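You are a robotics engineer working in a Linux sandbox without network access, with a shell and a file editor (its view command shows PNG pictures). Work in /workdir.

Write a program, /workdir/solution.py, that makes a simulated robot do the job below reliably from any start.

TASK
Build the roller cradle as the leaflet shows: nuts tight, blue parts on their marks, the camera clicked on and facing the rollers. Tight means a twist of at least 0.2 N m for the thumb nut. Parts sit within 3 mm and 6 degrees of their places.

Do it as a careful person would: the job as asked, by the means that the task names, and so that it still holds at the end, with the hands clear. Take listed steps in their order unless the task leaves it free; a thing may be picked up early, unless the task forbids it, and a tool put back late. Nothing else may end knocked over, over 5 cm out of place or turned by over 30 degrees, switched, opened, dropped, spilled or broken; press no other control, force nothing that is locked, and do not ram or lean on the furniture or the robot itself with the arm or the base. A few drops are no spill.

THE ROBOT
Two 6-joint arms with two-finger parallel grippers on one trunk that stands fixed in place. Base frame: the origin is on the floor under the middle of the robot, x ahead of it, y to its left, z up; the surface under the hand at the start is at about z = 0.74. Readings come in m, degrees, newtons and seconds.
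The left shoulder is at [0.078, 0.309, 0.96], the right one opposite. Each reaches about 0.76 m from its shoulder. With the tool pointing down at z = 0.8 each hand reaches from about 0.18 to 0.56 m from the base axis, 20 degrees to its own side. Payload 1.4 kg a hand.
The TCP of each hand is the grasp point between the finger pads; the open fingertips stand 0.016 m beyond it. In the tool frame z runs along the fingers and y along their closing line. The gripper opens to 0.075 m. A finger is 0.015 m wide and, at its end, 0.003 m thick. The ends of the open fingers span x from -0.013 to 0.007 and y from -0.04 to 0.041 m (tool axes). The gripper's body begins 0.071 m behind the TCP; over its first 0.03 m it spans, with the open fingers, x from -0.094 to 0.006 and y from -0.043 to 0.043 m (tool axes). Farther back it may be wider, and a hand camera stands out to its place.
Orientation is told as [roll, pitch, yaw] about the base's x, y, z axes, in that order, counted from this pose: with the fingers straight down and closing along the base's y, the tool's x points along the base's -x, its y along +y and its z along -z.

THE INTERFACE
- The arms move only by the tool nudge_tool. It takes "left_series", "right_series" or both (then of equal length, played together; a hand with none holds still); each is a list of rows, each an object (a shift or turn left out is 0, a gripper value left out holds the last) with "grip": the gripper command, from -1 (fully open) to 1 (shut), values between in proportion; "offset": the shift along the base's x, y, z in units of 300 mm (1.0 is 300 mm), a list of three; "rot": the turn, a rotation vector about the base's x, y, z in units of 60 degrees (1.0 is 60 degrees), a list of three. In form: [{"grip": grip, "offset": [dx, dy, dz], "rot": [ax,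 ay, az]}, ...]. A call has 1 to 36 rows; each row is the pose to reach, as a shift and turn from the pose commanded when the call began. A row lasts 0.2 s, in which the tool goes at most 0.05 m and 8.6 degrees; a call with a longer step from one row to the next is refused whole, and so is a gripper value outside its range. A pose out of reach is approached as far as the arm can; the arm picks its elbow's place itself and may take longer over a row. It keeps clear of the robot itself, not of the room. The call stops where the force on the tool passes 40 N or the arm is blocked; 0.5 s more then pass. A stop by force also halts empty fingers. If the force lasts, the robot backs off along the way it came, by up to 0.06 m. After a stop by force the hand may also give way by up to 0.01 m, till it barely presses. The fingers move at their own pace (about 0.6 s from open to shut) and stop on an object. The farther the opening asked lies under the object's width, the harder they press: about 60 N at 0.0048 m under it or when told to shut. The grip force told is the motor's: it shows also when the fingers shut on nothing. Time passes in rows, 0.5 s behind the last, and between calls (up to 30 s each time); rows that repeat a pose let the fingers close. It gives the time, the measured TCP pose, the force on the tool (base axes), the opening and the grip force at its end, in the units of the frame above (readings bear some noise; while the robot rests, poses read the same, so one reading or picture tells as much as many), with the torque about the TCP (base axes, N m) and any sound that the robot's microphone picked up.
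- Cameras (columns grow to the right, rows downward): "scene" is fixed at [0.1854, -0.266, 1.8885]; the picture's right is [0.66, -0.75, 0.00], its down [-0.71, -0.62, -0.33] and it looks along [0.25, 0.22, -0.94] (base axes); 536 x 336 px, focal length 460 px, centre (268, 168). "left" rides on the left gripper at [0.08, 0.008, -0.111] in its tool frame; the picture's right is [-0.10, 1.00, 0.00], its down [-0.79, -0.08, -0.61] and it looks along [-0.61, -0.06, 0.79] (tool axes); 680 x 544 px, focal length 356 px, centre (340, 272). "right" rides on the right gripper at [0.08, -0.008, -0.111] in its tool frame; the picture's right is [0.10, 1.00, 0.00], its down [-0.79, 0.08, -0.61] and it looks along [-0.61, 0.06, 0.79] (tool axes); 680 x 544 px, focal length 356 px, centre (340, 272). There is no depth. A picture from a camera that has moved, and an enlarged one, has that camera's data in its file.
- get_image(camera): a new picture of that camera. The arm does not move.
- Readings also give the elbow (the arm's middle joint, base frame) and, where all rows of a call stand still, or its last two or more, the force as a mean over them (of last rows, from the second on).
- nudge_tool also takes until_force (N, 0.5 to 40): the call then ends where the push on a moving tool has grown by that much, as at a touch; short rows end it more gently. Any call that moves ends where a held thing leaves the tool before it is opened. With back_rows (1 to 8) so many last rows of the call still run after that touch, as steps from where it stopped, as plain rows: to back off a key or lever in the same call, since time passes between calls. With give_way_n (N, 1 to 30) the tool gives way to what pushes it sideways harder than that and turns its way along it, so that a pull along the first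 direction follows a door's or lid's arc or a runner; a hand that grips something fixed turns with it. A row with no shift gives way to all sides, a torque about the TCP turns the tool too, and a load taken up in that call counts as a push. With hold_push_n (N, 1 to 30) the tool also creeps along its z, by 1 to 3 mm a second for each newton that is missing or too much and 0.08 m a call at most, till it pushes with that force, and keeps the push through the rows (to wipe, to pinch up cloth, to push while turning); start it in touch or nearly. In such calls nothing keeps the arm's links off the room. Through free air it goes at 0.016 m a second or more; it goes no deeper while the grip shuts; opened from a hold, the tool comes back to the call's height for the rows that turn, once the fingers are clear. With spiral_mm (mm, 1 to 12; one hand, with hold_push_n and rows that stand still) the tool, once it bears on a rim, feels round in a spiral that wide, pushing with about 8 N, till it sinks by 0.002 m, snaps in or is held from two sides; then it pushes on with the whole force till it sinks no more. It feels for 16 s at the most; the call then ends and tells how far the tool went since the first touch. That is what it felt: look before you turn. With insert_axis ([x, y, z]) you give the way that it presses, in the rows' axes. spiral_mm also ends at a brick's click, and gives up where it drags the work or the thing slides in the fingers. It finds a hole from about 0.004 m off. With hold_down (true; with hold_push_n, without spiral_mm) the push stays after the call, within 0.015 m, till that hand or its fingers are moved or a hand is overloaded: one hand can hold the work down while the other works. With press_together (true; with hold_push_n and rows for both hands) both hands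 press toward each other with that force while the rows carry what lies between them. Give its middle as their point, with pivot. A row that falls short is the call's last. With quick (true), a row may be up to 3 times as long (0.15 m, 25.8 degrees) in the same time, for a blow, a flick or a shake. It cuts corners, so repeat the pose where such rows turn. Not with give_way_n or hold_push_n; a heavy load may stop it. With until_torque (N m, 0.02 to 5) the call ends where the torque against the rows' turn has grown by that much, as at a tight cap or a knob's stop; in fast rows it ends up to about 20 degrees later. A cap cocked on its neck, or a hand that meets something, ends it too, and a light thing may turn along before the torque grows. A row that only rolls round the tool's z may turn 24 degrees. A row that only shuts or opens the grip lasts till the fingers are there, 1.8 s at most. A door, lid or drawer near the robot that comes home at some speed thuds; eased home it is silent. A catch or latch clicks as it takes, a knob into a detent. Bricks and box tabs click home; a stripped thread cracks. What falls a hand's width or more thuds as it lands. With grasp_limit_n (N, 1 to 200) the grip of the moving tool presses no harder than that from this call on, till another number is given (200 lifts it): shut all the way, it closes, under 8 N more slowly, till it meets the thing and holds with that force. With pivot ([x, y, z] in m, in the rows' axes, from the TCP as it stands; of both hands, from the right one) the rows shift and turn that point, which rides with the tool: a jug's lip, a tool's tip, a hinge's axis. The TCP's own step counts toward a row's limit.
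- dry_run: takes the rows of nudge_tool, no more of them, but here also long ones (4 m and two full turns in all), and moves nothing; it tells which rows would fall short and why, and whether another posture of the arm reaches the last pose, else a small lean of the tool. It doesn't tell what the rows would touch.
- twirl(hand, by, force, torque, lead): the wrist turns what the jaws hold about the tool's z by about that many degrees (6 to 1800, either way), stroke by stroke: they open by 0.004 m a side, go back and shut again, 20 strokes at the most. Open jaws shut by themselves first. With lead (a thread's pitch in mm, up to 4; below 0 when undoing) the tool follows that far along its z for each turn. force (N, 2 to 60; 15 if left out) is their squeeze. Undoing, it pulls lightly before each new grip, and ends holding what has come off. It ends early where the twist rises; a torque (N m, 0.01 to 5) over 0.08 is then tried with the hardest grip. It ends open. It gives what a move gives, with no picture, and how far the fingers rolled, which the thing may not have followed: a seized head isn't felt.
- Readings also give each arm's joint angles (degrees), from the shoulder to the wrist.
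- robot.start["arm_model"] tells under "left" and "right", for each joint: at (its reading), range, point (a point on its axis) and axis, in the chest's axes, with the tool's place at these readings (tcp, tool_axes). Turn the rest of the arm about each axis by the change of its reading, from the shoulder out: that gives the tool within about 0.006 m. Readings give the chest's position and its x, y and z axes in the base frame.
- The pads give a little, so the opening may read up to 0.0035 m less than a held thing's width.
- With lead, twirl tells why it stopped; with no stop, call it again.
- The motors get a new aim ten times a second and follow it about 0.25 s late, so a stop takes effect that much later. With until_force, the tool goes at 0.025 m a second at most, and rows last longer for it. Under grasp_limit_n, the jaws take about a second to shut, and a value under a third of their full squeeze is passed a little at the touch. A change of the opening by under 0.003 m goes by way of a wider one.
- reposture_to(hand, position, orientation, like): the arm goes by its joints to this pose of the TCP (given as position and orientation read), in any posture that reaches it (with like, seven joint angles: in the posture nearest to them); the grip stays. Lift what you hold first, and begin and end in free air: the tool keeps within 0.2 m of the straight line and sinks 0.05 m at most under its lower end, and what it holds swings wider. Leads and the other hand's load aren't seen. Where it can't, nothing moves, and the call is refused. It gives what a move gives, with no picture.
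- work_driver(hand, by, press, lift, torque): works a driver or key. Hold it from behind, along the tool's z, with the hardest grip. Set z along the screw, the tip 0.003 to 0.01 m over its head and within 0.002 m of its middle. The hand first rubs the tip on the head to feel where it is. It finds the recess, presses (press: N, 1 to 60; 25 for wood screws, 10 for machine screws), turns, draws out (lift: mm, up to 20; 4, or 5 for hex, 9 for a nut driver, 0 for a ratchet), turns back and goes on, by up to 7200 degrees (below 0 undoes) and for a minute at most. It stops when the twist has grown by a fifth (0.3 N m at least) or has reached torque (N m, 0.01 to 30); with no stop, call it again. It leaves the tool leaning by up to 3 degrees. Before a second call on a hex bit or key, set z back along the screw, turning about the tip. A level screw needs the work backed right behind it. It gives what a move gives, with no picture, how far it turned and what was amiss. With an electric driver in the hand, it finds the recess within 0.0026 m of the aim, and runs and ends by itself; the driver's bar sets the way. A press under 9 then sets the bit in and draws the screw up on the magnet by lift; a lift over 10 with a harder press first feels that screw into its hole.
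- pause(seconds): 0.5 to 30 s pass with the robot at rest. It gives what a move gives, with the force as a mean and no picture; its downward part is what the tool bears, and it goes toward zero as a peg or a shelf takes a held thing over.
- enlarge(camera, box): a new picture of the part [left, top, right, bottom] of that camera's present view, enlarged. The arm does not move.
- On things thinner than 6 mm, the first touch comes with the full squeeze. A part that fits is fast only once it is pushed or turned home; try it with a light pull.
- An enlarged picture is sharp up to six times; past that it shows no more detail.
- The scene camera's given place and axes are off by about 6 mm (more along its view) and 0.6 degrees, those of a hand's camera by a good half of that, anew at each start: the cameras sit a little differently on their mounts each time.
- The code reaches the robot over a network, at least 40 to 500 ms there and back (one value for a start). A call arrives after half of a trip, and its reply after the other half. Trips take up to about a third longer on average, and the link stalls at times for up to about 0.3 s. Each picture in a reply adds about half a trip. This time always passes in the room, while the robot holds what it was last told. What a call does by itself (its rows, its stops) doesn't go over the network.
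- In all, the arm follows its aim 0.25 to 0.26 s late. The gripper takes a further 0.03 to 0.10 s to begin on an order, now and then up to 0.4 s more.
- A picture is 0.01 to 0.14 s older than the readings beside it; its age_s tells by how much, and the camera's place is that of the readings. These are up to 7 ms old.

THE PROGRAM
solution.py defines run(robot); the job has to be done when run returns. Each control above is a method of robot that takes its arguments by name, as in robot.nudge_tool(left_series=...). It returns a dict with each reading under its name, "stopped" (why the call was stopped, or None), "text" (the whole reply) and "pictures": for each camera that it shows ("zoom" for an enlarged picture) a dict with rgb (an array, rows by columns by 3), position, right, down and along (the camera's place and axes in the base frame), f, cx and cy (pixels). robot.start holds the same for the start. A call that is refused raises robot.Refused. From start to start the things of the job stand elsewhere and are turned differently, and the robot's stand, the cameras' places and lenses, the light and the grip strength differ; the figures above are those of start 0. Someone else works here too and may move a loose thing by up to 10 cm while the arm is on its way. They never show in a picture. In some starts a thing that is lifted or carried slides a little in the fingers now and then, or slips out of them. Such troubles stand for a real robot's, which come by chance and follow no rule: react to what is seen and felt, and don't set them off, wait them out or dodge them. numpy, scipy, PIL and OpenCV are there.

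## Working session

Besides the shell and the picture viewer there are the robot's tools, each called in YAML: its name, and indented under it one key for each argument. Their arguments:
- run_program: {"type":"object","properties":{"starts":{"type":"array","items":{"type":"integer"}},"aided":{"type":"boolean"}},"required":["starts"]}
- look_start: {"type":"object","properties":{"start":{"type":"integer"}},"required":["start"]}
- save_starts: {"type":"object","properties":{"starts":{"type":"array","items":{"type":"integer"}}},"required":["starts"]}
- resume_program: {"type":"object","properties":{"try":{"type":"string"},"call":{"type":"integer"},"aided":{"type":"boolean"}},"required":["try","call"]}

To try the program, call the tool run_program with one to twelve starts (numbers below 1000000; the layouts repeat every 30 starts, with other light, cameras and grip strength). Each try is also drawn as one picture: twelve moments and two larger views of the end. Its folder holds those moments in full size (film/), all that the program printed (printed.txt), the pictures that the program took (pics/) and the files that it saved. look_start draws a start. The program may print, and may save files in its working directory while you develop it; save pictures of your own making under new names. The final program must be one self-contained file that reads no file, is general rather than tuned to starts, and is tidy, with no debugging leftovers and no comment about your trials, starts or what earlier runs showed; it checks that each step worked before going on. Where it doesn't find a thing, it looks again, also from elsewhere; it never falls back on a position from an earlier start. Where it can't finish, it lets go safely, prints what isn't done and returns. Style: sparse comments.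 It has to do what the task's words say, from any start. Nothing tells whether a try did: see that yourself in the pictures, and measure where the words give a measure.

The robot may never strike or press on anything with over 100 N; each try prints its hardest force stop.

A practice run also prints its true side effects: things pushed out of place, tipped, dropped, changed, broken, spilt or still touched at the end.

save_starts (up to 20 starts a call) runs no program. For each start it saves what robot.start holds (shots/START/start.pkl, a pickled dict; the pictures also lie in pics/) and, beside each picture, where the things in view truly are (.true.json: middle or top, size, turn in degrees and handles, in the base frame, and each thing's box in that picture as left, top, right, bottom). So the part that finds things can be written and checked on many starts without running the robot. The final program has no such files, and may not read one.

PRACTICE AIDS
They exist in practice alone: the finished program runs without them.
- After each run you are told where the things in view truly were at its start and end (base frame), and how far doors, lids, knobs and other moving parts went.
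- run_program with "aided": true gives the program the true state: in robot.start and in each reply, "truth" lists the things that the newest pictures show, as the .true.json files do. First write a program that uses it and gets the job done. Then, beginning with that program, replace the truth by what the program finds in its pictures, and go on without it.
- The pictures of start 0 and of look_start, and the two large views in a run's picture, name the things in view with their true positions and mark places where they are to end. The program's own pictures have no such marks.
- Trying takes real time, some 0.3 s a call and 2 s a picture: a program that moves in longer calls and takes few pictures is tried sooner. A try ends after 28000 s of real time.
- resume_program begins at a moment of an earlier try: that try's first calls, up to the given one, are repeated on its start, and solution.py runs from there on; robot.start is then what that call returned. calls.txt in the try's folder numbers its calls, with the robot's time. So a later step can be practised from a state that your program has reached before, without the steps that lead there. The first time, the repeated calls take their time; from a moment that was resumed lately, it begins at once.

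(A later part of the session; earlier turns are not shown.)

```bash
cd /workdir && cat src/e_fit.py src/f_cal.py src/g_things.py
```

```text
# ---------------------------------------------------------------- fitting shapes to a picture

def cross_matrix(v):
    return np.array([[0, -v[2], v[1]], [v[2], 0, -v[0]], [-v[1], v[0], 0]])


def freedom(about, shift, turn, axes=None):
    """Likely motions (mm along and degrees about the axes) as columns of twists about the origin."""
    axes = np.eye(3) if axes is None else axes[:3, :3]
    B = np.block([[axes * shift * MM, cross_matrix(about) @ axes * turn * DEG], [np.zeros((3, 3)), axes * turn * DEG]])
    return B[:, np.abs(B).sum(0) > 0]


def twisted(T, twist, about):
    return shifted(turned(T, twist[3:], about), twist[:3] + np.cross(twist[3:], about))


def sample(image, uv):
    flat = uv.reshape(len(uv), -1, 2).astype(np.float32)
    out = cv2.remap(image, flat, None, cv2.INTER_LINEAR, borderMode=cv2.BORDER_REPLICATE)
    return out.reshape(uv.shape[:-1] + image.shape[2:])


class Fit:
    """Moves shapes within their freedoms till their edges lie on those of the picture.

    bodies: (shape, pose); freedoms: (twists, indices of the bodies that they move); blockers only hide.
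    """

    def __init__(self, view, bodies, freedoms, blockers=()):
        self.view, self.blockers = view, list(blockers)
        self.shapes, self.start = [b[0] for b in bodies], [b[1] for b in bodies]
        ends = np.cumsum([0] + [B.shape[1] for B, _ in freedoms])
        self.columns = [slice(a, b) for a, b in zip(ends, ends[1:])]
        self.B = np.zeros((len(bodies), 6, ends[-1]))
        for (B, members), columns in zip(freedoms, self.columns):
            self.B[list(members), :, columns] = B
        self.x = np.zeros(ends[-1])
        self.cov = np.eye(ends[-1])
        self.about = self.start[0][:3, 3]
        self.support, self.seen = np.zeros(len(bodies)), np.zeros(len(bodies))

    def poses(self):
        return [twisted(T, B @ self.x, self.about) for T, B in zip(self.start, self.B)]

    def choose_edges(self):
        view, eye = self.view, self.view.T[:3, 3]
        bodies = list(zip(self.shapes, self.poses()))
        size = np.array(view.rgb.shape[1::-1])
        chosen = []
        for k, (shape, T) in enumerate(bodies):
            i, outline = shape.facing(T, eye)
            p = apply(T, shape.points[i])
            uv = view.project(p)
            along = (view.project(p + shape.tangents[i] @ T[:3, :3].T * MM) - uv) * (shape.length[i] / MM)[:, None]
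            weight = np.minimum(np.linalg.norm(along, axis=1) / 5, 1)
            bold = outline | (shape.kind[i] >= Shape.HOLE)
            lifted = p + unit(shape.n1[i] + shape.n2[i]) @ T[:3, :3].T * 0.1 * MM
            ok = ((uv > 3) & (uv < size - 4)).all(1) & ((p - eye) @ view.T[:3, 2] > 0.02)
            chosen.append([c[ok] for c in (np.full(len(i), k), shape.points[i], shape.tangents[i],
                                           shape.kind[i] == Shape.LINE, bold, weight * np.where(bold, 1, 0.3), i, lifted)])
        *columns, lifted = (np.concatenate(c) for c in zip(*chosen))
        ok = np.ones(len(lifted), bool)
        for shape, T in self.blockers + bodies:
            ok[ok] = ~shape.hides(T, eye, lifted[ok])
        self.body, self.local, self.tangent, self.painted, self.bold, self.weight, self.index = (c[ok] for c in columns)
        return ok.sum() >= 8

    def linearise(self):
        """Pixels of the edge points, their normals, and how the pixels move with the unknowns."""
        view = self.view
        T = np.array(self.poses())[self.body]
        p = np.einsum('nij,nj->ni', T[:, :3, :3], self.local) + T[:, :3, 3]
        c = (p - view.T[:3, 3]) @ view.T[:3, :3]
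        ray = c[:, :2] / c[:, 2:]
        G = (view.T[:3, :2].T - ray[:, :, None] * view.T[:3, 2]) * (view.f / c[:, 2])[:, None, None]
        along = unit(np.einsum('nij,njk,nk->ni', G, T[:, :3, :3], self.tangent))
        J = np.concatenate([G, np.cross(p[:, None], G)], axis=2) @ self.B[self.body]
        return ray * view.f + view.c, along[:, ::-1] * (1, -1), J

    def strengths(self, uv, normal, reach, stride=1.0):
        """Strength of the picture's edges along each normal."""
        offsets = np.arange(-reach - 3, reach + 4) * stride
        line = uv[:, None] + offsets[:, None] * normal[:, None]
        beside = normal[:, None, ::-1] * (1, -1)
        tone = sum(sample(self.view.tones, line + s * beside) for s in (-1.6, 0, 1.6)) / 3
        change = tone[:, 4:-2] - tone[:, 2:-4]
        grey = change.mean(2)
        strength = np.sqrt(grey ** 2 + 2 * ((change - grey[..., None]) ** 2).sum(2))
        g = tone[self.painted, :, 2]
        strength[self.painted] = (g[:, 3:-3] + (g[:, 2:-4] + g[:, 4:-2]) / 2 - g[:, :-6] - g[:, 6:]
                                  - np.abs(g[:, :-6] - g[:, 6:]) / 2).clip(0)
        return strength

    def search(self, rounds=5, count=500):
        """Coarse alignment by drawing poses from a narrowing spread."""
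        if not self.choose_edges():
            return self
        uv, normal, J = self.linearise()
        rng = np.random.default_rng(0)
        pick = rng.choice(len(uv), min(len(uv), 220), False, self.weight / self.weight.sum())
        uv, J, painted, weight = uv[pick], J[pick], self.painted[pick], np.sqrt(self.weight[pick])
        reach = np.sqrt((J ** 2).sum(2)).max(1)
        lo = np.maximum((uv - 3 * reach[:, None]).min(0) - 8, 0).astype(int)
        hi = ((uv + 3 * reach[:, None]).max(0) + 8).astype(int)
        maps = edge_maps(self.view.tones[lo[1]:hi[1], lo[0]:hi[0]])
        layer = np.round(np.arctan2(normal[pick, 1], normal[pick, 0]) / math.pi * len(maps)).astype(int) % len(maps)
        flow = J.reshape(-1, len(self.x)).T.astype(np.float32)
        tries = rng.normal(size=(4 * count, len(self.x))) * 1.3 - self.x
        tries[0] = 0
        for k in range(rounds):
            size = 0.5 * 0.55 ** k
            at = (uv - lo + 0.5 + (tries.astype(np.float32) @ flow).reshape(len(tries), -1, 2)).astype(int)
            gap = maps[layer, at[..., 1].clip(0, maps.shape[1] - 1), at[..., 0].clip(0, maps.shape[2] - 1)]
            score = (1 / (1 + (gap / max(1.2, 0.5 * size * np.median(reach))) ** 2)) @ weight / weight.sum()
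            best = tries[np.argsort(0.002 * ((tries + self.x) ** 2).sum(1) - score)[:count // 20]]
            tries = np.vstack([best, np.repeat(best, 20, 0) + rng.normal(size=(count, len(self.x))) * size])
        self.x = self.x + best[0]
        return self

    def refine(self, reaches=(8, 5, 3, 2)):
        for n, reach in enumerate(reaches):
            if n in (0, 2) and not self.choose_edges():
                self.support[:] = 0
                return self
            uv, normal, J = self.linearise()
            J = np.einsum('ni,nij->nj', normal, J)
            s = self.strengths(uv, normal, reach + 1)
            left, mid, right = s[:, :-2], s[:, 1:-1], s[:, 2:]
            peak = (mid > left) & (mid >= right)
            place = np.arange(-reach, reach + 1) + 0.5 * (right - left) / np.maximum(2 * mid - left - right, 1e-6) * peak
            merit = peak * np.clip((mid - 0.012) / 0.05, 0, 1) * (mid / (mid.max(1, keepdims=True) + 1e-6))
            step = np.zeros_like(self.x)
            for width in np.array([0.6, 0.4, 0.3]) * reach:
                like = merit * np.exp(-0.5 * ((place - (J @ step)[:, None]) / width) ** 2)
                total = like.sum(1) + 1e-9
                aim, trust = (like * place).sum(1) / total, total / (total + 0.15)
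                w = trust * self.weight / (1.5 * width) ** 2
                self.cov = np.linalg.inv(J.T @ (J * w[:, None]) + np.eye(len(step)))
                step = self.cov @ (J.T @ (w * aim) - self.x)
            self.x = self.x + step
        self.last = uv, normal, aim - J @ step, trust, J
        self.seen = np.bincount(self.body, self.weight * self.bold, len(self.shapes))
        self.support = np.bincount(self.body, self.weight * self.bold * trust * 1.15, len(self.shapes)) / (self.seen + 1)
        return self


def best_fit(view, bodies, freedoms, blockers):
    """A fit from where the bodies are believed to be or, if that is poor, from a search."""
    fits = [Fit(view, bodies, freedoms, blockers).refine()]
    if fits[0].support[0] < 0.8:
        fits.append(Fit(view, bodies, freedoms, blockers).search().refine())
    return max(fits, key=lambda fit: fit.support @ fit.seen / (fit.seen.sum() + 1) - 0.002 * fit.x @ fit.x)


def edge_maps(tones, count=8):
    """For each of some directions, the distance to the nearest edge whose normal points about that way."""
    gx, gy = cv2.Sobel(tones, cv2.CV_32F, 1, 0), cv2.Sobel(tones, cv2.CV_32F, 0, 1)
    xx, yy, xy = (gx * gx).sum(2), (gy * gy).sum(2), (gx * gy).sum(2)
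    size, angle = np.sqrt(xx + yy) * 1000, 0.5 * np.arctan2(2 * xy, xx - yy)
    floor = max(3 * float(np.median(size)), 150)
    edge = cv2.Canny((size * np.cos(angle)).astype(np.int16), (size * np.sin(angle)).astype(np.int16),
                     floor, 1.8 * floor, L2gradient=True) > 0
    turn = angle[edge] / math.pi * count
    maps = []
    for k in range(count):
        blank = np.ones(edge.shape, np.uint8)
        blank[edge] = np.abs((turn - k + count / 2) % count - count / 2) > 1.1
        maps.append(np.minimum(cv2.distanceTransform(blank, cv2.DIST_L2, 3), 1000))
    return np.array(maps)


# ---------------------------------------------------------------- where a hand truly is

UNITS = np.array([MM] * 3 + [DEG] * 3)


def joint_axes(side, q):
    T, joints = forward(side, q)
    swung = rot(EZ * q[0])
    wrist_yaw = -swung @ rot(EY * q[1:4].sum()) @ EX
    axes = np.array([EZ, swung[:, 1], swung[:, 1], swung[:, 1], wrist_yaw, T[:3, 2]])
    return T, np.vstack([ARM_BASE[side], joints, joints[3]]), axes


def jacobian(side, q):
    T, places, axes = joint_axes(side, q)
    return np.vstack([np.cross(axes, T[:3, 3] - places).T, axes.T])


def gravity_torques(side, q):
    T, places, axes = joint_axes(side, q)
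    centres = np.array([places[1:3].mean(0), places[2:4].mean(0), places[3], places[4], places[4] + 0.07 * T[:3, 2]])
    weights = np.array([10, 10, 5, 4, 8]) * (np.arange(6)[:, None] <= (1, 2, 2, 3, 5))
    return (np.cross(weights @ centres - weights.sum(1)[:, None] * places, -EZ) * axes).sum(1)


def lever(arm):
    """Takes a shift and turn at one point to those of a point that lies `arm` from it."""
    return np.block([[np.eye(3), -cross_matrix(arm)], [np.zeros((3, 3)), np.eye(3)]])


class Calibration:
    """Kalman filter for what lies between an arm's readings and its true pose, fed by the hand's camera."""
    ZERO, SAG, PLAY, WINDUP, BASE, CAMERA, LOCAL = range(7)
    SPREAD = np.array([np.array([0.5, 1.2, 1.2, 2.2, 1.2, 1]) * DEG, np.array([0, 0.08, 0.1, 0.7, 0.9, 0]) * DEG,
                       np.array([0.1, 0.03, 0.03, 0.03, 0.04, 0.04]) * DEG, [0.3, 0.06, 0.06, 0.06, 0.1, 0.1],
                       [7, 7, 2, 0.7, 1.2, 0.7] * UNITS, [3.5, 3.5, 4.5, 0.4, 0.4, 0.4] * UNITS,
                       [0.6, 0.6, 0.6, 0.12, 0.12, 0.12] * UNITS])

    def __init__(self, side, mount):
        self.side, self.told_mount = side, mount
        self.x = np.zeros((7, 6))
        self.P = np.diag(self.SPREAD.ravel() ** 2)

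    @property
    def mount(self):
        return moved(self.told_mount, self.x[self.CAMERA])

    @property
    def base(self):
        return shifted(turned(np.eye(4), self.x[self.BASE, 3:], ARM_BASE[self.side]), self.x[self.BASE, :3])

    def factors(self, q, play, lag):
        return np.array([np.ones(6), gravity_torques(self.side, q), play + np.zeros(6), lag + np.zeros(6)])

    def tool(self, q, play=0.0, lag=0.0):
        true_q = q + (self.x[:4] * self.factors(q, play, lag)).sum(0)
        return moved(self.base @ forward(self.side, true_q)[0], self.x[self.LOCAL])

    def joints(self, T):
        """The readings at which the tool truly has pose T."""
        true_q = inverse(self.side, inv(self.base) @ moved(T, -self.x[self.LOCAL]))[0]
        q = true_q - self.x[self.ZERO]
        return q - self.x[self.SAG] * gravity_torques(self.side, q)

    def room(self, T):
        """Joint readings, roughly, and their distance from the limits, for many poses at once."""
        q, room = inverse(self.side, inv(self.base) @ T)
        q = q - self.x[self.ZERO]
        return q, np.minimum(np.minimum(q - LIMITS[:, 0], LIMITS[:, 1] - q).min(-1), room + 3 * DEG)

    def sensitivity(self, q, play, lag):
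        """How the camera's pose, taken at the TCP, follows the unknowns."""
        T, J = self.tool(q, play, lag), jacobian(self.side, q + self.x[self.ZERO])
        mount = lever(-T[:3, :3] @ self.mount[:3, 3]) @ np.kron(np.eye(2), T[:3, :3])
        return np.hstack([J * f for f in self.factors(q, play, lag)]
                         + [lever(T[:3, 3] - ARM_BASE[self.side]), mount, np.eye(6)])

    def forget(self, share):
        keep = np.ones(self.x.shape)
        keep[self.LOCAL] = 1 - share
        self.x *= keep
        self.P = self.P * np.outer(keep, keep) + np.diag(((1 - keep ** 2) * self.SPREAD ** 2).ravel())

    def doubt(self, H):
        return np.linalg.cholesky(H @ self.P @ H.T)

    def learn(self, H, x, cov):
        """Takes over what a fit found, given in units of the doubt."""
        gain = np.linalg.solve(self.doubt(H), H @ self.P).T
        self.x = self.x + (gain @ x).reshape(self.x.shape)
        self.P = self.P - gain @ (np.eye(len(x)) - cov) @ gain.T


# ---------------------------------------------------------------- the kinds of things and the leaflet's plan

PAD, TIP = np.array([-2, 0, 8]) * MM, np.array([2, 0, 11.5]) * MM
OPEN = 75 * MM
THREAD, LEAD = 7.2 * MM, 1.25 * MM / (2 * math.pi)
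LIGHT_GRIP, WIDE_GRIP = 24.2 * MM, 39 * MM
TIGHT = 0.45  # N m at the motors; their friction takes about 0.1 of it
DOWN = np.diag([-1.0, 1, -1])


class Kind:
    """pinches: (middle of the pads, closing axis, width, cost); the shape repeats `turns` times about z, `rolls` about x."""

    def __init__(self, name, shape, count=1, turns=1, rolls=1, pinches=()):
        self.name, self.shape, self.count, self.pinches = name, shape, count, pinches
        self.colour = shape.solids[0].colour
        self.twins = np.array([turned(standing(0, 0, 0, 2 * math.pi * i / turns), EX * 2 * math.pi * k / rolls, shape.centre)
                               for i in range(turns) for k in range(rolls)])
        self.weight = sum(s.hull.volume * (20e3 if s.colour == METAL else 10e3) for s in shape.solids)
        self.looks, self.reliefs = {}, {}

    @cached_property
    def rests(self):
        """Poses in which it lies still on a level floor, the upright one first."""
        solids, corners, hull = self.shape.solids, self.shape.corners, self.shape.outer.hull
        middle = np.average([s.centre for s in solids], 0, [s.hull.volume for s in solids])
        found = []
        for down in [-EZ] + list(hull.equations[:, :3]) * bool(self.pinches):
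            axis = np.cross(down, -EZ)
            R = rot((unit(axis) if norm(axis) > 1e-6 else EX) * math.acos(np.clip(-down[2], -1, 1)))
            tipped = unit(circle(-EZ, 2, 0.1)) @ R
            steady = ((corners - middle) @ tipped.T).max(0).min() > ((corners - middle) @ down).max() - 0.02 * MM
            if not found or steady and all((self.twins[:, :3, :3] @ down @ -T[2, :3]).max() < 0.93 for T in found):
                found.append(pose(np.append(-(R @ self.shape.centre)[:2], (corners @ down).max()), R))
        return found

    @cached_property
    def grasps(self):
        """Tool poses in the thing's frame, with their widths and costs."""
        found = []
        for middle, axis, width, cost in self.pinches:
            round_about = len(self.twins) > 4 and norm(self.twins[1][:3, :3] @ axis - axis) < 1e-6
            for y, pad in itertools.product((axis, -axis), (PAD, TIP)):
                z = -EZ if abs(y[2]) < 0.5 else EX
                for lean in range(-40, 61, 10) if round_about else [*range(-180, 180, 5), -58, -53, 53, 58]:
                    R = rot(y * -lean * DEG) @ np.array([np.cross(y, z), y, z]).T
                    found.append((pose(np.array(middle) * MM - R @ pad, R), width * MM, cost + 1.5 * (pad is TIP)))
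        found = [g for g in found if self.shape.distance(apply(g[0], finger_points(g[1]))).min() > -0.4 * MM]
        return [np.array(c) for c in zip(*found)]

    def repeats(self, rest):
        return (self.twins[:, :3, :3] @ rest[2, :3] @ rest[2, :3] > 0.999).sum()

    def relief(self, T):
        """The thing's own relief as it lies, and the transform from the base frame into that relief."""
        level = T[:3, 0] if abs(T[2, 0]) < 0.7 else T[:3, 1]
        centred = inv(standing(T[0, 3], T[1, 3], T[2, 3] - 1, heading(level)))
        key = tuple(np.round(T[2, :3] * 30))
        if key not in self.reliefs:
            self.reliefs[key] = Relief([(self.shape, centred @ T)])
        return self.reliefs[key], centred

    def nearest_twin(self, T, like):
        twins = T @ self.twins
        return twins[np.argmax((twins[:, :3, :3] * like[:3, :3]).sum((1, 2)))]

    def look(self, way):
        """Edges and skin that are seen from about this direction of the thing's frame."""
        key = tuple(np.round(unit(way) * 5).astype(int))
        if key not in self.looks:
            shape, eye = self.shape, self.shape.centre + unit(way) * 8 * self.shape.radius
            i, outline = shape.facing(np.eye(4), eye)
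            weight = shape.length[i] * np.where(outline | (shape.kind[i] == Shape.HOLE), 1, 0.3)
            i = i[np.searchsorted(np.cumsum(weight), (np.arange(140) + 0.5) / 140 * weight.sum())]
            i = i[~shape.hides(np.eye(4), eye, shape.points[i] + unit(shape.n1[i] + shape.n2[i]) * 0.1 * MM)]
            self.looks[key] = (shape.points[i], shape.tangents[i], *shape.skin_in_sight(np.eye(4), eye))
        return self.looks[key]


def cloud(solids, step):
    return np.vstack([np.vstack([s.corners, s.skin(step * MM)[0]]) for s in solids])


FINGERTIP = cloud(FINGERS[1].solids[:1], 4)


def finger_points(gap, points=FINGERTIP):
    return np.vstack([(points + EY * gap / 2) * (1, s, 1) for s in (-1, 1)])


PLATE = Kind('plate', plate_shape(), turns=2)
LEAFLET = Kind('leaflet', leaflet_shape())
BOARD = Kind('board', board_shape(), turns=4)
RACK = Kind('rack', rack_shape(), turns=2)
SLOTS = [pose((0, y * MM, 30.3 * MM)) for y in (-75, -25, 25, 75)]
FULL_RACK = Kind('rack', Shape(RACK.shape.solids + [lathe(T[:3, 3] / MM, 0, [(-7, 18), (7, 18)], RED) for T in SLOTS], step=4), turns=2)
BRACKET = Kind('bracket', bracket_shape(), 4, pinches=[
    ((0, -17.95, 27), EY, 4.1, 0), ((0, -17.95, 24), EX, 50, 0.6), ((0, -17.95, 33), EX, 50, 2),
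    ((-19, -17.95, 34), EY, 4.1, 4), ((19, -17.95, 34), EY, 4.1, 4)])
NUT = Kind('thumb nut', nut_shape(), 4, 24, pinches=[((0, 0, 46), EY, 26.2, 0), ((0, 0, 24), EY, 13.9, 2)])
RAIL = Kind('rail', rail_shape(), 1, 2, 4, [((x, 0, 12), EY, 20, (x / 30) ** 2) for x in range(-60, 61, 20)])
SADDLE = Kind('saddle', saddle_shape(), 2, 2, pinches=[
    ((0, 0, 38), EX, 25, 0), ((0, 0, 11), EY, 36, 2), ((0, 28, 40), EX, 25, 4), ((10.5, 0, 42), EY, 70, 5)])
ROLLER = Kind('roller', roller_shape(), 4, 2, 24, [((0, 0, 16), EX, 15, 0.3), ((0, 0, 3), EY, 36, 0)])
STOP = Kind('end stop', stop_shape(), pinches=[
    ((-5, 0, 78), EY, 35.7, 0), ((-2.7, 0, 83), EX, 18.2, 0), ((-5, 0, 50), EY, 35.7, 0.5), ((-5, 0, 45), EX, 13.6, 1)])
POST = Kind('camera post', post_shape(), 1, 2, pinches=[
    ((0, 0, z), axis, 17.8, (72 - z) / 50) for axis in (EX, EY) for z in (72, 48)])
CAMERA = Kind('camera', camera_shape(), pinches=[((0, 0, 16), EY, 43.5, 0), ((4.5, 0, 16), EX, 34.7, 0.6)])
PARTS = [RAIL, SADDLE, STOP, POST, ROLLER, CAMERA, NUT, BRACKET]


class Thing:
    """doubt: how far (mm) it may be from T; level: it lies plainly on its floor; built: it is in its place."""

    def __init__(self, kind, T, doubt=7.0, score=1.0):
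        self.kind, self.shape, self.T, self.doubt, self.score = kind, kind.shape, T, doubt, score
        self.level, self.built = True, False

    @property
    def centre(self):
        return apply(self.T, self.shape.centre)

    @property
    def body(self):
        return self.shape, self.T


class Place:
    """Where a part belongs (mm, degrees) on its base, and how far above that its holes or slots begin to engage."""

    def __init__(self, kind, x, y, z, yaw, entries, base=None):
        self.kind, self.base, self.thing = kind, base, None
        self.local, self.entries = standing(x * MM, y * MM, z * MM, yaw * DEG), np.array(entries) * MM

    def goal(self, plate):
        return (self.base.thing if self.base else plate).T @ self.local


def leaflet_steps():
    corners = [(a, b) for b in (1, -1) for a in (-1, 1)]
    saddles = [Place(SADDLE, x, 0, 0.5, 0, [19.5]) for x in (-42, 42)]
    post = Place(POST, 138, 0, 0.5, 0, [19.5])
    return [[Place(BRACKET, a * 95, b * 30.4, 0, 90 - 90 * b, [17, 9]) for a, b in corners],
            [Place(NUT, a * 108, b * 36.4, 4.1, 0, [13]) for a, b in corners],
            [Place(RAIL, 0, 0, 0, 0, [40, 13])],
            saddles,
            [Place(ROLLER, 0, b * 23.1, 48.4, 0, [23.4, 8], saddle) for saddle in saddles for b in (1, -1)],
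            [Place(STOP, -138, 0, 0.5, 0, [19.5]), post],
            [Place(CAMERA, 0, 0, 88, 180, [8], post)]]
```

```bash
cd /workdir && cat src/h_find.py src/i_body.py
```

```text
# ---------------------------------------------------------------- finding things

CELL = 2.5 * MM
GRID = np.stack(np.meshgrid(np.arange(0.1, 1.0, CELL), np.arange(-0.8, 0.8, CELL), TABLE_Z, indexing='ij'), -1)[:, :, 0]
FLAT = np.array([1, 1, 0])


def cell_of(points):
    index = np.clip(np.round((np.asarray(points)[..., :2] - GRID[0, 0, :2]) / CELL), 0, np.array(GRID.shape[:2]) - 1).astype(int)
    return index[..., 0], index[..., 1]


def loose_freedom(shape, T, doubt, level=True):
    turn = min(doubt * MM / shape.radius / DEG, 12)
    upright = (0.7, 0.4) if level else (min(doubt, 5), min(turn, 6))
    return freedom(apply(T, shape.centre), np.array([doubt, doubt, upright[0]]), np.array([upright[1], upright[1], turn]))


def colour_match(view, shape, T, blockers):
    """How well the picture has the thing's materials, and how much of the thing is in sight."""
    points, colours = shape.skin_in_sight(T, view.T[:3, 3])
    points = apply(T, points)
    seen = view.shows(points)
    for other, place in blockers:
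        seen[seen] = ~other.hides(place, view.T[:3, 3], points[seen])
    if seen.sum() < 5:
        return 0.0, 0.0
    found = likeness(sample(view.colours[..., :3], view.project(points[seen])), sample(view.colours[..., 3:], view.project(points[seen])))
    match = found[np.arange(seen.sum()), colours[seen]]
    main = colours[seen] == shape.solids[0].colour
    return float(min(match.mean(), match[main].mean() if main.any() else 1)), float(seen.mean())


def bare_at(view, thing):
    points = apply(thing.T, thing.shape.skin[0])
    return (sample(view.colours[..., WOOD], view.project(points)) * view.shows(points)).mean() > 0.8


def likeness(*layers):
    """Bare metal mirrors the table and the plate."""
    colours = np.concatenate(layers, -1)
    colours[..., METAL] = np.maximum(colours[..., METAL], 0.75 * (1 - colours[..., BLUE] - colours[..., RED]) - 0.3 * colours[..., BLACK])
    return colours


class World:
    """What is known of the table and the things on it."""

    def __init__(self):
        self.things = []
        self.bare = np.zeros(GRID.shape[:2], np.uint8)
        self.table = np.ones(GRID.shape[:2], np.uint8)
        self.unchecked = np.ones(GRID.shape[:2], np.float32)

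    def all(self, kind):
        return [t for t in self.things if t.kind is kind]

    def lacking(self, kinds):
        return [k for k in kinds if len(self.all(k)) < k.count]

    def bodies(self, *but):
        return [t.body for t in self.things if t not in but]

    def floor(self, point):
        under = np.array([point[0], point[1], TABLE_Z + 6 * MM])
        raised = any(t.shape.solids[0].distance(apply(inv(t.T), under)) < 0 for t in self.all(PLATE) + self.all(BOARD))
        return PLATE_TOP if raised else TABLE_Z

    def settled(self, thing):
        """The thing's pose, put flat on its floor if it lies loose and level."""
        kind, centre = thing.kind, thing.centre
        if thing.built or not thing.level or not kind.pinches or kind is ROLLER and centre[2] > self.floor(centre) + 0.024:
            return thing.T
        twins = thing.T @ kind.twins
        rest = max(kind.rests, key=lambda r: (twins[:, 2, :3] @ r[2, :3]).max())
        twin = twins[np.argmax(twins[:, 2, :3] @ rest[2, :3])]
        return kind.nearest_twin(standing(*centre[:2], self.floor(centre), heading((twin @ inv(rest))[:, 0])) @ rest, thing.T)

    def note_table(self, view):
        wood = (sample(view.colours[..., WOOD], view.project(GRID)) > 0.5) & view.shows(GRID)
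        self.bare |= cv2.morphologyEx(wood.astype(np.uint8), cv2.MORPH_OPEN, np.ones((3, 3)))
        labels = cv2.connectedComponents(cv2.morphologyEx(self.bare, cv2.MORPH_OPEN, np.ones((15, 15))))[1]
        middle = (np.abs(GRID[..., :2] - (0.55, 0)) < (0.2, 0.45)).all(-1)
        wide = np.isin(labels, labels[middle & (labels > 0)])
        if wide.any():
            self.table = cv2.fillConvexPoly(np.zeros_like(self.bare), cv2.convexHull(cv2.findNonZero(wide.astype(np.uint8))), 1)


def paint(image, view, shape, T, margin, value):
    for solid in shape.solids:
        corners = apply(T, solid.corners + margin * np.sign(solid.corners - solid.centre))
        if ((corners - view.T[:3, 3]) @ view.T[:3, 2]).min() > 0.005:
            cv2.fillConvexPoly(image, cv2.convexHull(view.project(corners).astype(np.int32)), value)


class Finder:
    """Searches one picture for things that the world still lacks."""
    SIZE, SLIDE = 120, 22
    GOOD, FAIR = 0.72, 0.55

    def __init__(self, world, view, robot):
        self.world, self.view, self.robot = world, view, robot
        self.unexplained = np.ones(view.rgb.shape[:2], np.float32)
        world.note_table(view)
        for body in robot + world.bodies():
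            self.explain(*body)

    def explain(self, shape, T):
        paint(self.unexplained, self.view, shape, T, 2 * MM, 0)

    def blobs(self, colour, size, height):
        """How much each place of the table stands out as an unexplained patch of this material."""
        grid = GRID + EZ * height
        patch = sample(self.view.colours[..., colour] * self.unexplained, self.view.project(grid)) * self.view.shows(grid)
        inner, outer = (cv2.blur(patch, (int(k * size / CELL) | 1,) * 2) for k in (1, 5))
        behind = cell_of(self.view.at_height(self.view.project(grid), TABLE_Z))
        return cv2.blur(inner - outer, (5, 5)) * self.world.table * (self.world.table[behind] if colour == METAL else 1)

    def guesses(self, kind, rests, seed, yaws=None):
        """The likeliest poses near the seed, by sliding each look of the thing over the picture."""
        reach = max(kind.shape.radius, 0.035) * 2.1
        view = self.view.cut(seed, reach, self.SIZE)
        maps = np.concatenate([1 / (1 + (edge_maps(view.tones) / 1.5) ** 2), likeness(view.colours).transpose(2, 0, 1)])
        maps = np.pad(maps, [(0, 0)] + [(self.SLIDE, self.SLIDE)] * 2)
        windows = np.lib.stride_tricks.sliding_window_view(maps, (2 * self.SLIDE + 1,) * 2, (1, 2))
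        pixel, floor, found = view.project(seed), self.world.floor(seed), []

        def vote(layers, uv):
            u, v = np.clip(np.round(uv), 0, self.SIZE - 1).astype(int).T
            return windows[layers, v, u].mean(0)

        for rest in rests:
            height = floor + apply(rest, kind.shape.centre)[2]
            place = view.at_height(pixel, height)
            for yaw in np.arange(0, 360 / kind.repeats(rest) - 1, 10 if reach < 0.15 else 6) * DEG if yaws is None else yaws:
                T = standing(*place[:2], floor, yaw) @ rest
                points, tangents, skin, colours = kind.look((view.T[:3, 3] - place) @ T[:3, :3])
                uv = view.project(apply(T, points))
                along = view.project(apply(T, points + tangents * MM)) - uv
                layers = np.round(np.arctan2(along[:, 0], -along[:, 1]) / math.pi * 8).astype(int) % 8
                score = vote(layers, uv) * vote(8 + colours, view.project(apply(T, skin)))
                v, u = np.unravel_index(score.argmax(), score.shape)
                middle = view.at_height(pixel + (u - self.SLIDE, v - self.SLIDE), height)
                found.append((float(score[v, u]), shifted(T, middle - place), rest, yaw))
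        return sorted(found, key=lambda f: -f[0])

    def judge(self, kind, T):
        view, shape = self.view, kind.shape
        middle, low = apply(T, shape.centre), apply(T, shape.corners)[:, 2].min()
        if kind.pinches:
            T = shifted(T, view.at_height(view.project(middle), middle[2] - low + self.world.floor(middle)) - middle)
        blockers = self.robot + [t.body for t in self.world.things if t.kind not in (PLATE, BOARD)]
        fit = Fit(view, [(shape, T)], [(loose_freedom(shape, T, 0.05 * shape.radius / MM), [0])], blockers)
        T = (fit.search(4, 300) if shape.radius > 0.07 else fit).refine((5, 3, 2, 2)).poses()[0]
        if kind is RAIL:
            T = self.slid(T)
        match, share = colour_match(view, shape, T, blockers)
        inside = apply(T, shape.skin[0])
        clash = any((s.distance(apply(inv(P), inside)) < -2 * MM).mean() > 0.1 for s, P in self.world.bodies())
        if clash or share < 0.55 or not self.world.table[cell_of(apply(T, shape.centre))]:
            return Thing(kind, T, score=0)
        return Thing(kind, T, score=fit.support[0] * ramp(match, 0.3, 0.72) - min(1.5 * self.leftover(kind, T), 0.2))

    def slid(self, T):
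        """The rail's pose, moved along its length to where most of it is."""
        steps = np.arange(-350, 351)
        line = apply(T, RAIL.shape.centre + np.outer(steps, EX) * MM) + EZ * 10 * MM
        metal = sample(self.view.colours[..., METAL] * self.unexplained, self.view.project(line))
        sums = np.convolve(np.where(self.view.shows(line), metal, 0.5), np.ones(311), 'same')
        return T @ pose(EX * steps[sums.argmax()] * MM)

    def leftover(self, kind, T):
        """The share of the thing's surroundings that has its colour and belongs to nothing else."""
        ring = np.zeros(self.unexplained.shape, np.uint8)
        paint(ring, self.view, kind.shape, T, 7 * MM, 1)
        paint(ring, self.view, kind.shape, T, 2 * MM, 0)
        ring = np.nonzero(ring)
        return float((self.view.colours[..., kind.colour][ring] * self.unexplained[ring]).sum() / (len(ring[0]) + 1))

    def best_near(self, kinds, seed, toppled):
        found = [(f, kind) for kind in kinds for f in self.guesses(kind, kind.rests[1:] if toppled else kind.rests[:1], seed)]
        found.sort(key=lambda f: -f[0][0])
        tried, things = [], []
        for (score, T, rest, yaw), kind in found:
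            if len(tried) == 4 or score < max(0.25, 0.75 * found[0][0][0]):
                break
            if not any(rest is r and abs(wrap(yaw - y)) < 25 * DEG for r, y in tried):
                tried.append((rest, yaw))
                T = self.guesses(kind, [rest], apply(T, kind.shape.centre), yaw + np.arange(-3, 4) * 3 * DEG)[0][1]
                things.append(self.judge(kind, T))
        return things

    def take(self, kinds, seed, least):
        things = self.best_near(kinds, seed, False)
        if max((t.score for t in things), default=0) < 0.75:
            for thing in self.best_near(kinds, seed, True):
                thing.score -= 0.05 if thing.kind is NUT else 0.15
                things.append(thing)
        best = max(things, key=lambda t: t.score, default=None)
        if best and best.score > least:
            self.world.things.append(best)
            self.explain(*best.body)
            return best

    def find(self, kinds, size, height=0.025, least=FAIR, patience=5):
        spent = np.ones(GRID.shape[:2], np.float32)
        while patience and self.world.lacking(kinds):
            blobs = self.blobs(kinds[0].colour, size, height) * spent
            i, j = np.unravel_index(blobs.argmax(), blobs.shape)
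            if blobs[i, j] < 0.15:
                break
            if not self.take(self.world.lacking(kinds), GRID[i, j] + EZ * height, least):
                cv2.circle(spent, (int(j), int(i)), int(max(size, 0.025) / CELL), 0, -1)
                patience -= 1

    def find_furniture(self):
        self.find([PLATE], 0.11, 0.012)
        self.find([LEAFLET], 0.2, 0.11, 0.45)
        self.find([BOARD], 0.08, 0.012, 0.4, 2)

    def find_parts(self, least=FAIR):
        world = self.world
        if world.lacking([RACK]):
            self.find([FULL_RACK], 0.05, least=0.45, patience=3)
            for full in world.all(FULL_RACK):
                world.things.remove(full)
                world.things += [Thing(RACK, full.T)] + [Thing(ROLLER, full.T @ slot) for slot in SLOTS]
        else:
            self.find([ROLLER], 0.015, 0.015, least)
        self.find([SADDLE, STOP, POST], 0.025, 0.04, least, 8)
        self.find([RAIL], 0.02, 0.02, least, 8)
        self.find([CAMERA, NUT], 0.022, 0.03, least, 6)
        self.find([BRACKET], 0.025, 0.02, least, 8)

    def find_on_plate(self, least):
        """Black parts don't stand out there, so it is searched all over."""
        world = self.world
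        for plate in world.all(PLATE):
            for x, y in itertools.product(range(-140, 141, 40), (-40, 0, 40)):
                seed = apply(plate.T, np.array([x, y, 26]) * MM)
                if world.lacking([NUT, CAMERA]) and self.view.shows(seed):
                    self.take(world.lacking([NUT, CAMERA]), seed, least)


# ---------------------------------------------------------------- the robot's body

HAND = Shape(PALM.solids + [lathe((-44, 0, 0), 2, [(-205, 30), (-110, 30)], BLACK, 8),
                            box((68, 101), (-23, 23), (-137, -105), BLACK), box((-16, 68), (-10, 10), (-128, -117), BLACK)], step=50)
LINK = Shape([lathe((0, 0, 0), 2, [(-45, 50), (300, 50)], BLACK, 8)], step=100)
KNUCKLE = Shape([box((-100, 45), (-50, 50), (-120, 35), BLACK)], step=100)
DECK = Shape([box((20, 165), (-480, 480), (740, 860), BLACK)], step=500)


def finger_bodies(T, gap):
    return [(FINGERS[s], T @ pose(EY * s * gap / 2)) for s in (-1, 1)]


def arm_bodies(side, q, gap):
    T, joints = forward(side, q)
    pitches = q[1], q[1] + q[2] - FORE_BEND, q[1:4].sum()
    links = [pose(p, rot(EZ * q[0]) @ rot(EY * a)) for p, a in zip(joints[[0, 1, 3]], pitches)]
    return list(zip((LINK, LINK, KNUCKLE), links)) + [(HAND, T)] + finger_bodies(T, gap)


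class Relief:
    """The heights of things, seen from above."""

    def __init__(self, bodies):
        corners = np.vstack([apply(T, shape.corners) for shape, T in bodies] + [GRID[150, 320]] * (not bodies))[:, :2]
        self.low = corners.min(0) - 0.09
        self.heights = np.full(((corners.max(0) + 0.09 - self.low) / MM // 4 * 4).astype(int), TABLE_Z, np.float32)
        self.grown = {}
        for shape, T in bodies:
            for solid in shape.solids:
                self.add(solid, T)

    def add(self, solid, T):
        corners = (apply(T, solid.corners)[:, :2] - self.low) / MM
        (i, j), (k, m) = corners.min(0).astype(int), corners.max(0).astype(int) + 1
        normals = solid.planes[:, :3] @ T[:3, :3].T
        xy = (np.moveaxis(np.mgrid[i:k, j:m], 0, -1) + 0.5) * MM + self.low
        offsets = xy @ normals[:, :2].T + solid.planes[:, 3] - normals @ T[:3, 3]
        up = normals[:, 2] > 0.05
        top = (-offsets[..., up] / normals[up, 2]).min(-1)
        inside = (offsets + top[..., None] * normals[:, 2]).max(-1) < 0.2 * MM
        self.heights[i:k, j:m] = np.maximum(self.heights[i:k, j:m], np.where(inside, top, 0))

    def under(self, points, margin):
        """The greatest height within `margin` mm of each point."""
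        step = 1 if margin < 4 else 2 if margin < 14 else 4
        if margin not in self.grown:
            coarse = cv2.dilate(self.heights, np.ones((step, step)), anchor=(0, 0))[::step, ::step]
            disc = cv2.getStructuringElement(cv2.MORPH_ELLIPSE, (2 * int(margin / step) + 1,) * 2)
            self.grown[margin] = cv2.dilate(coarse, disc)
        grown = self.grown[margin]
        index = ((points[..., :2] - self.low) / (step * MM)).astype(int)
        return grown[index[..., 0].clip(0, grown.shape[0] - 1), index[..., 1].clip(0, grown.shape[1] - 1)]

    def spares(self, poses, points, margin, headroom=None):
        placed = points @ poses[:, :3, :3].transpose(0, 2, 1) + poses[:, None, :3, 3]
        return (placed[..., 2] - self.under(placed, margin)).min(1) > (margin if headroom is None else headroom) * MM

    def admits(self, poses, gap, extra=0):
        """For which tool poses the hand keeps off everything, with `extra` mm to spare."""
        ok = np.ones(len(poses), bool)
        for points, margin, headroom in ((finger_points(gap), 1 + extra, 1.5 + max(extra - 5, 0)), (HAND_POINTS, 7 + extra, None),
                                         (finger_points(gap, FINGER_ROOT), 3 + extra, None), (WRIST_POINTS, 48 + extra, None)):
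            ok[ok] = self.spares(poses[ok], points, margin, headroom)
        return ok


FINGER_ROOT = cloud(FINGERS[1].solids[1:], 11)
HAND_CORNERS = np.vstack([s.corners for s in HAND.solids[:3]])
HAND_POINTS = cloud(HAND.solids, 18)
WRIST_POINTS = np.array([(-44, 0, -170), (-44, 0, -240)]) * MM
```

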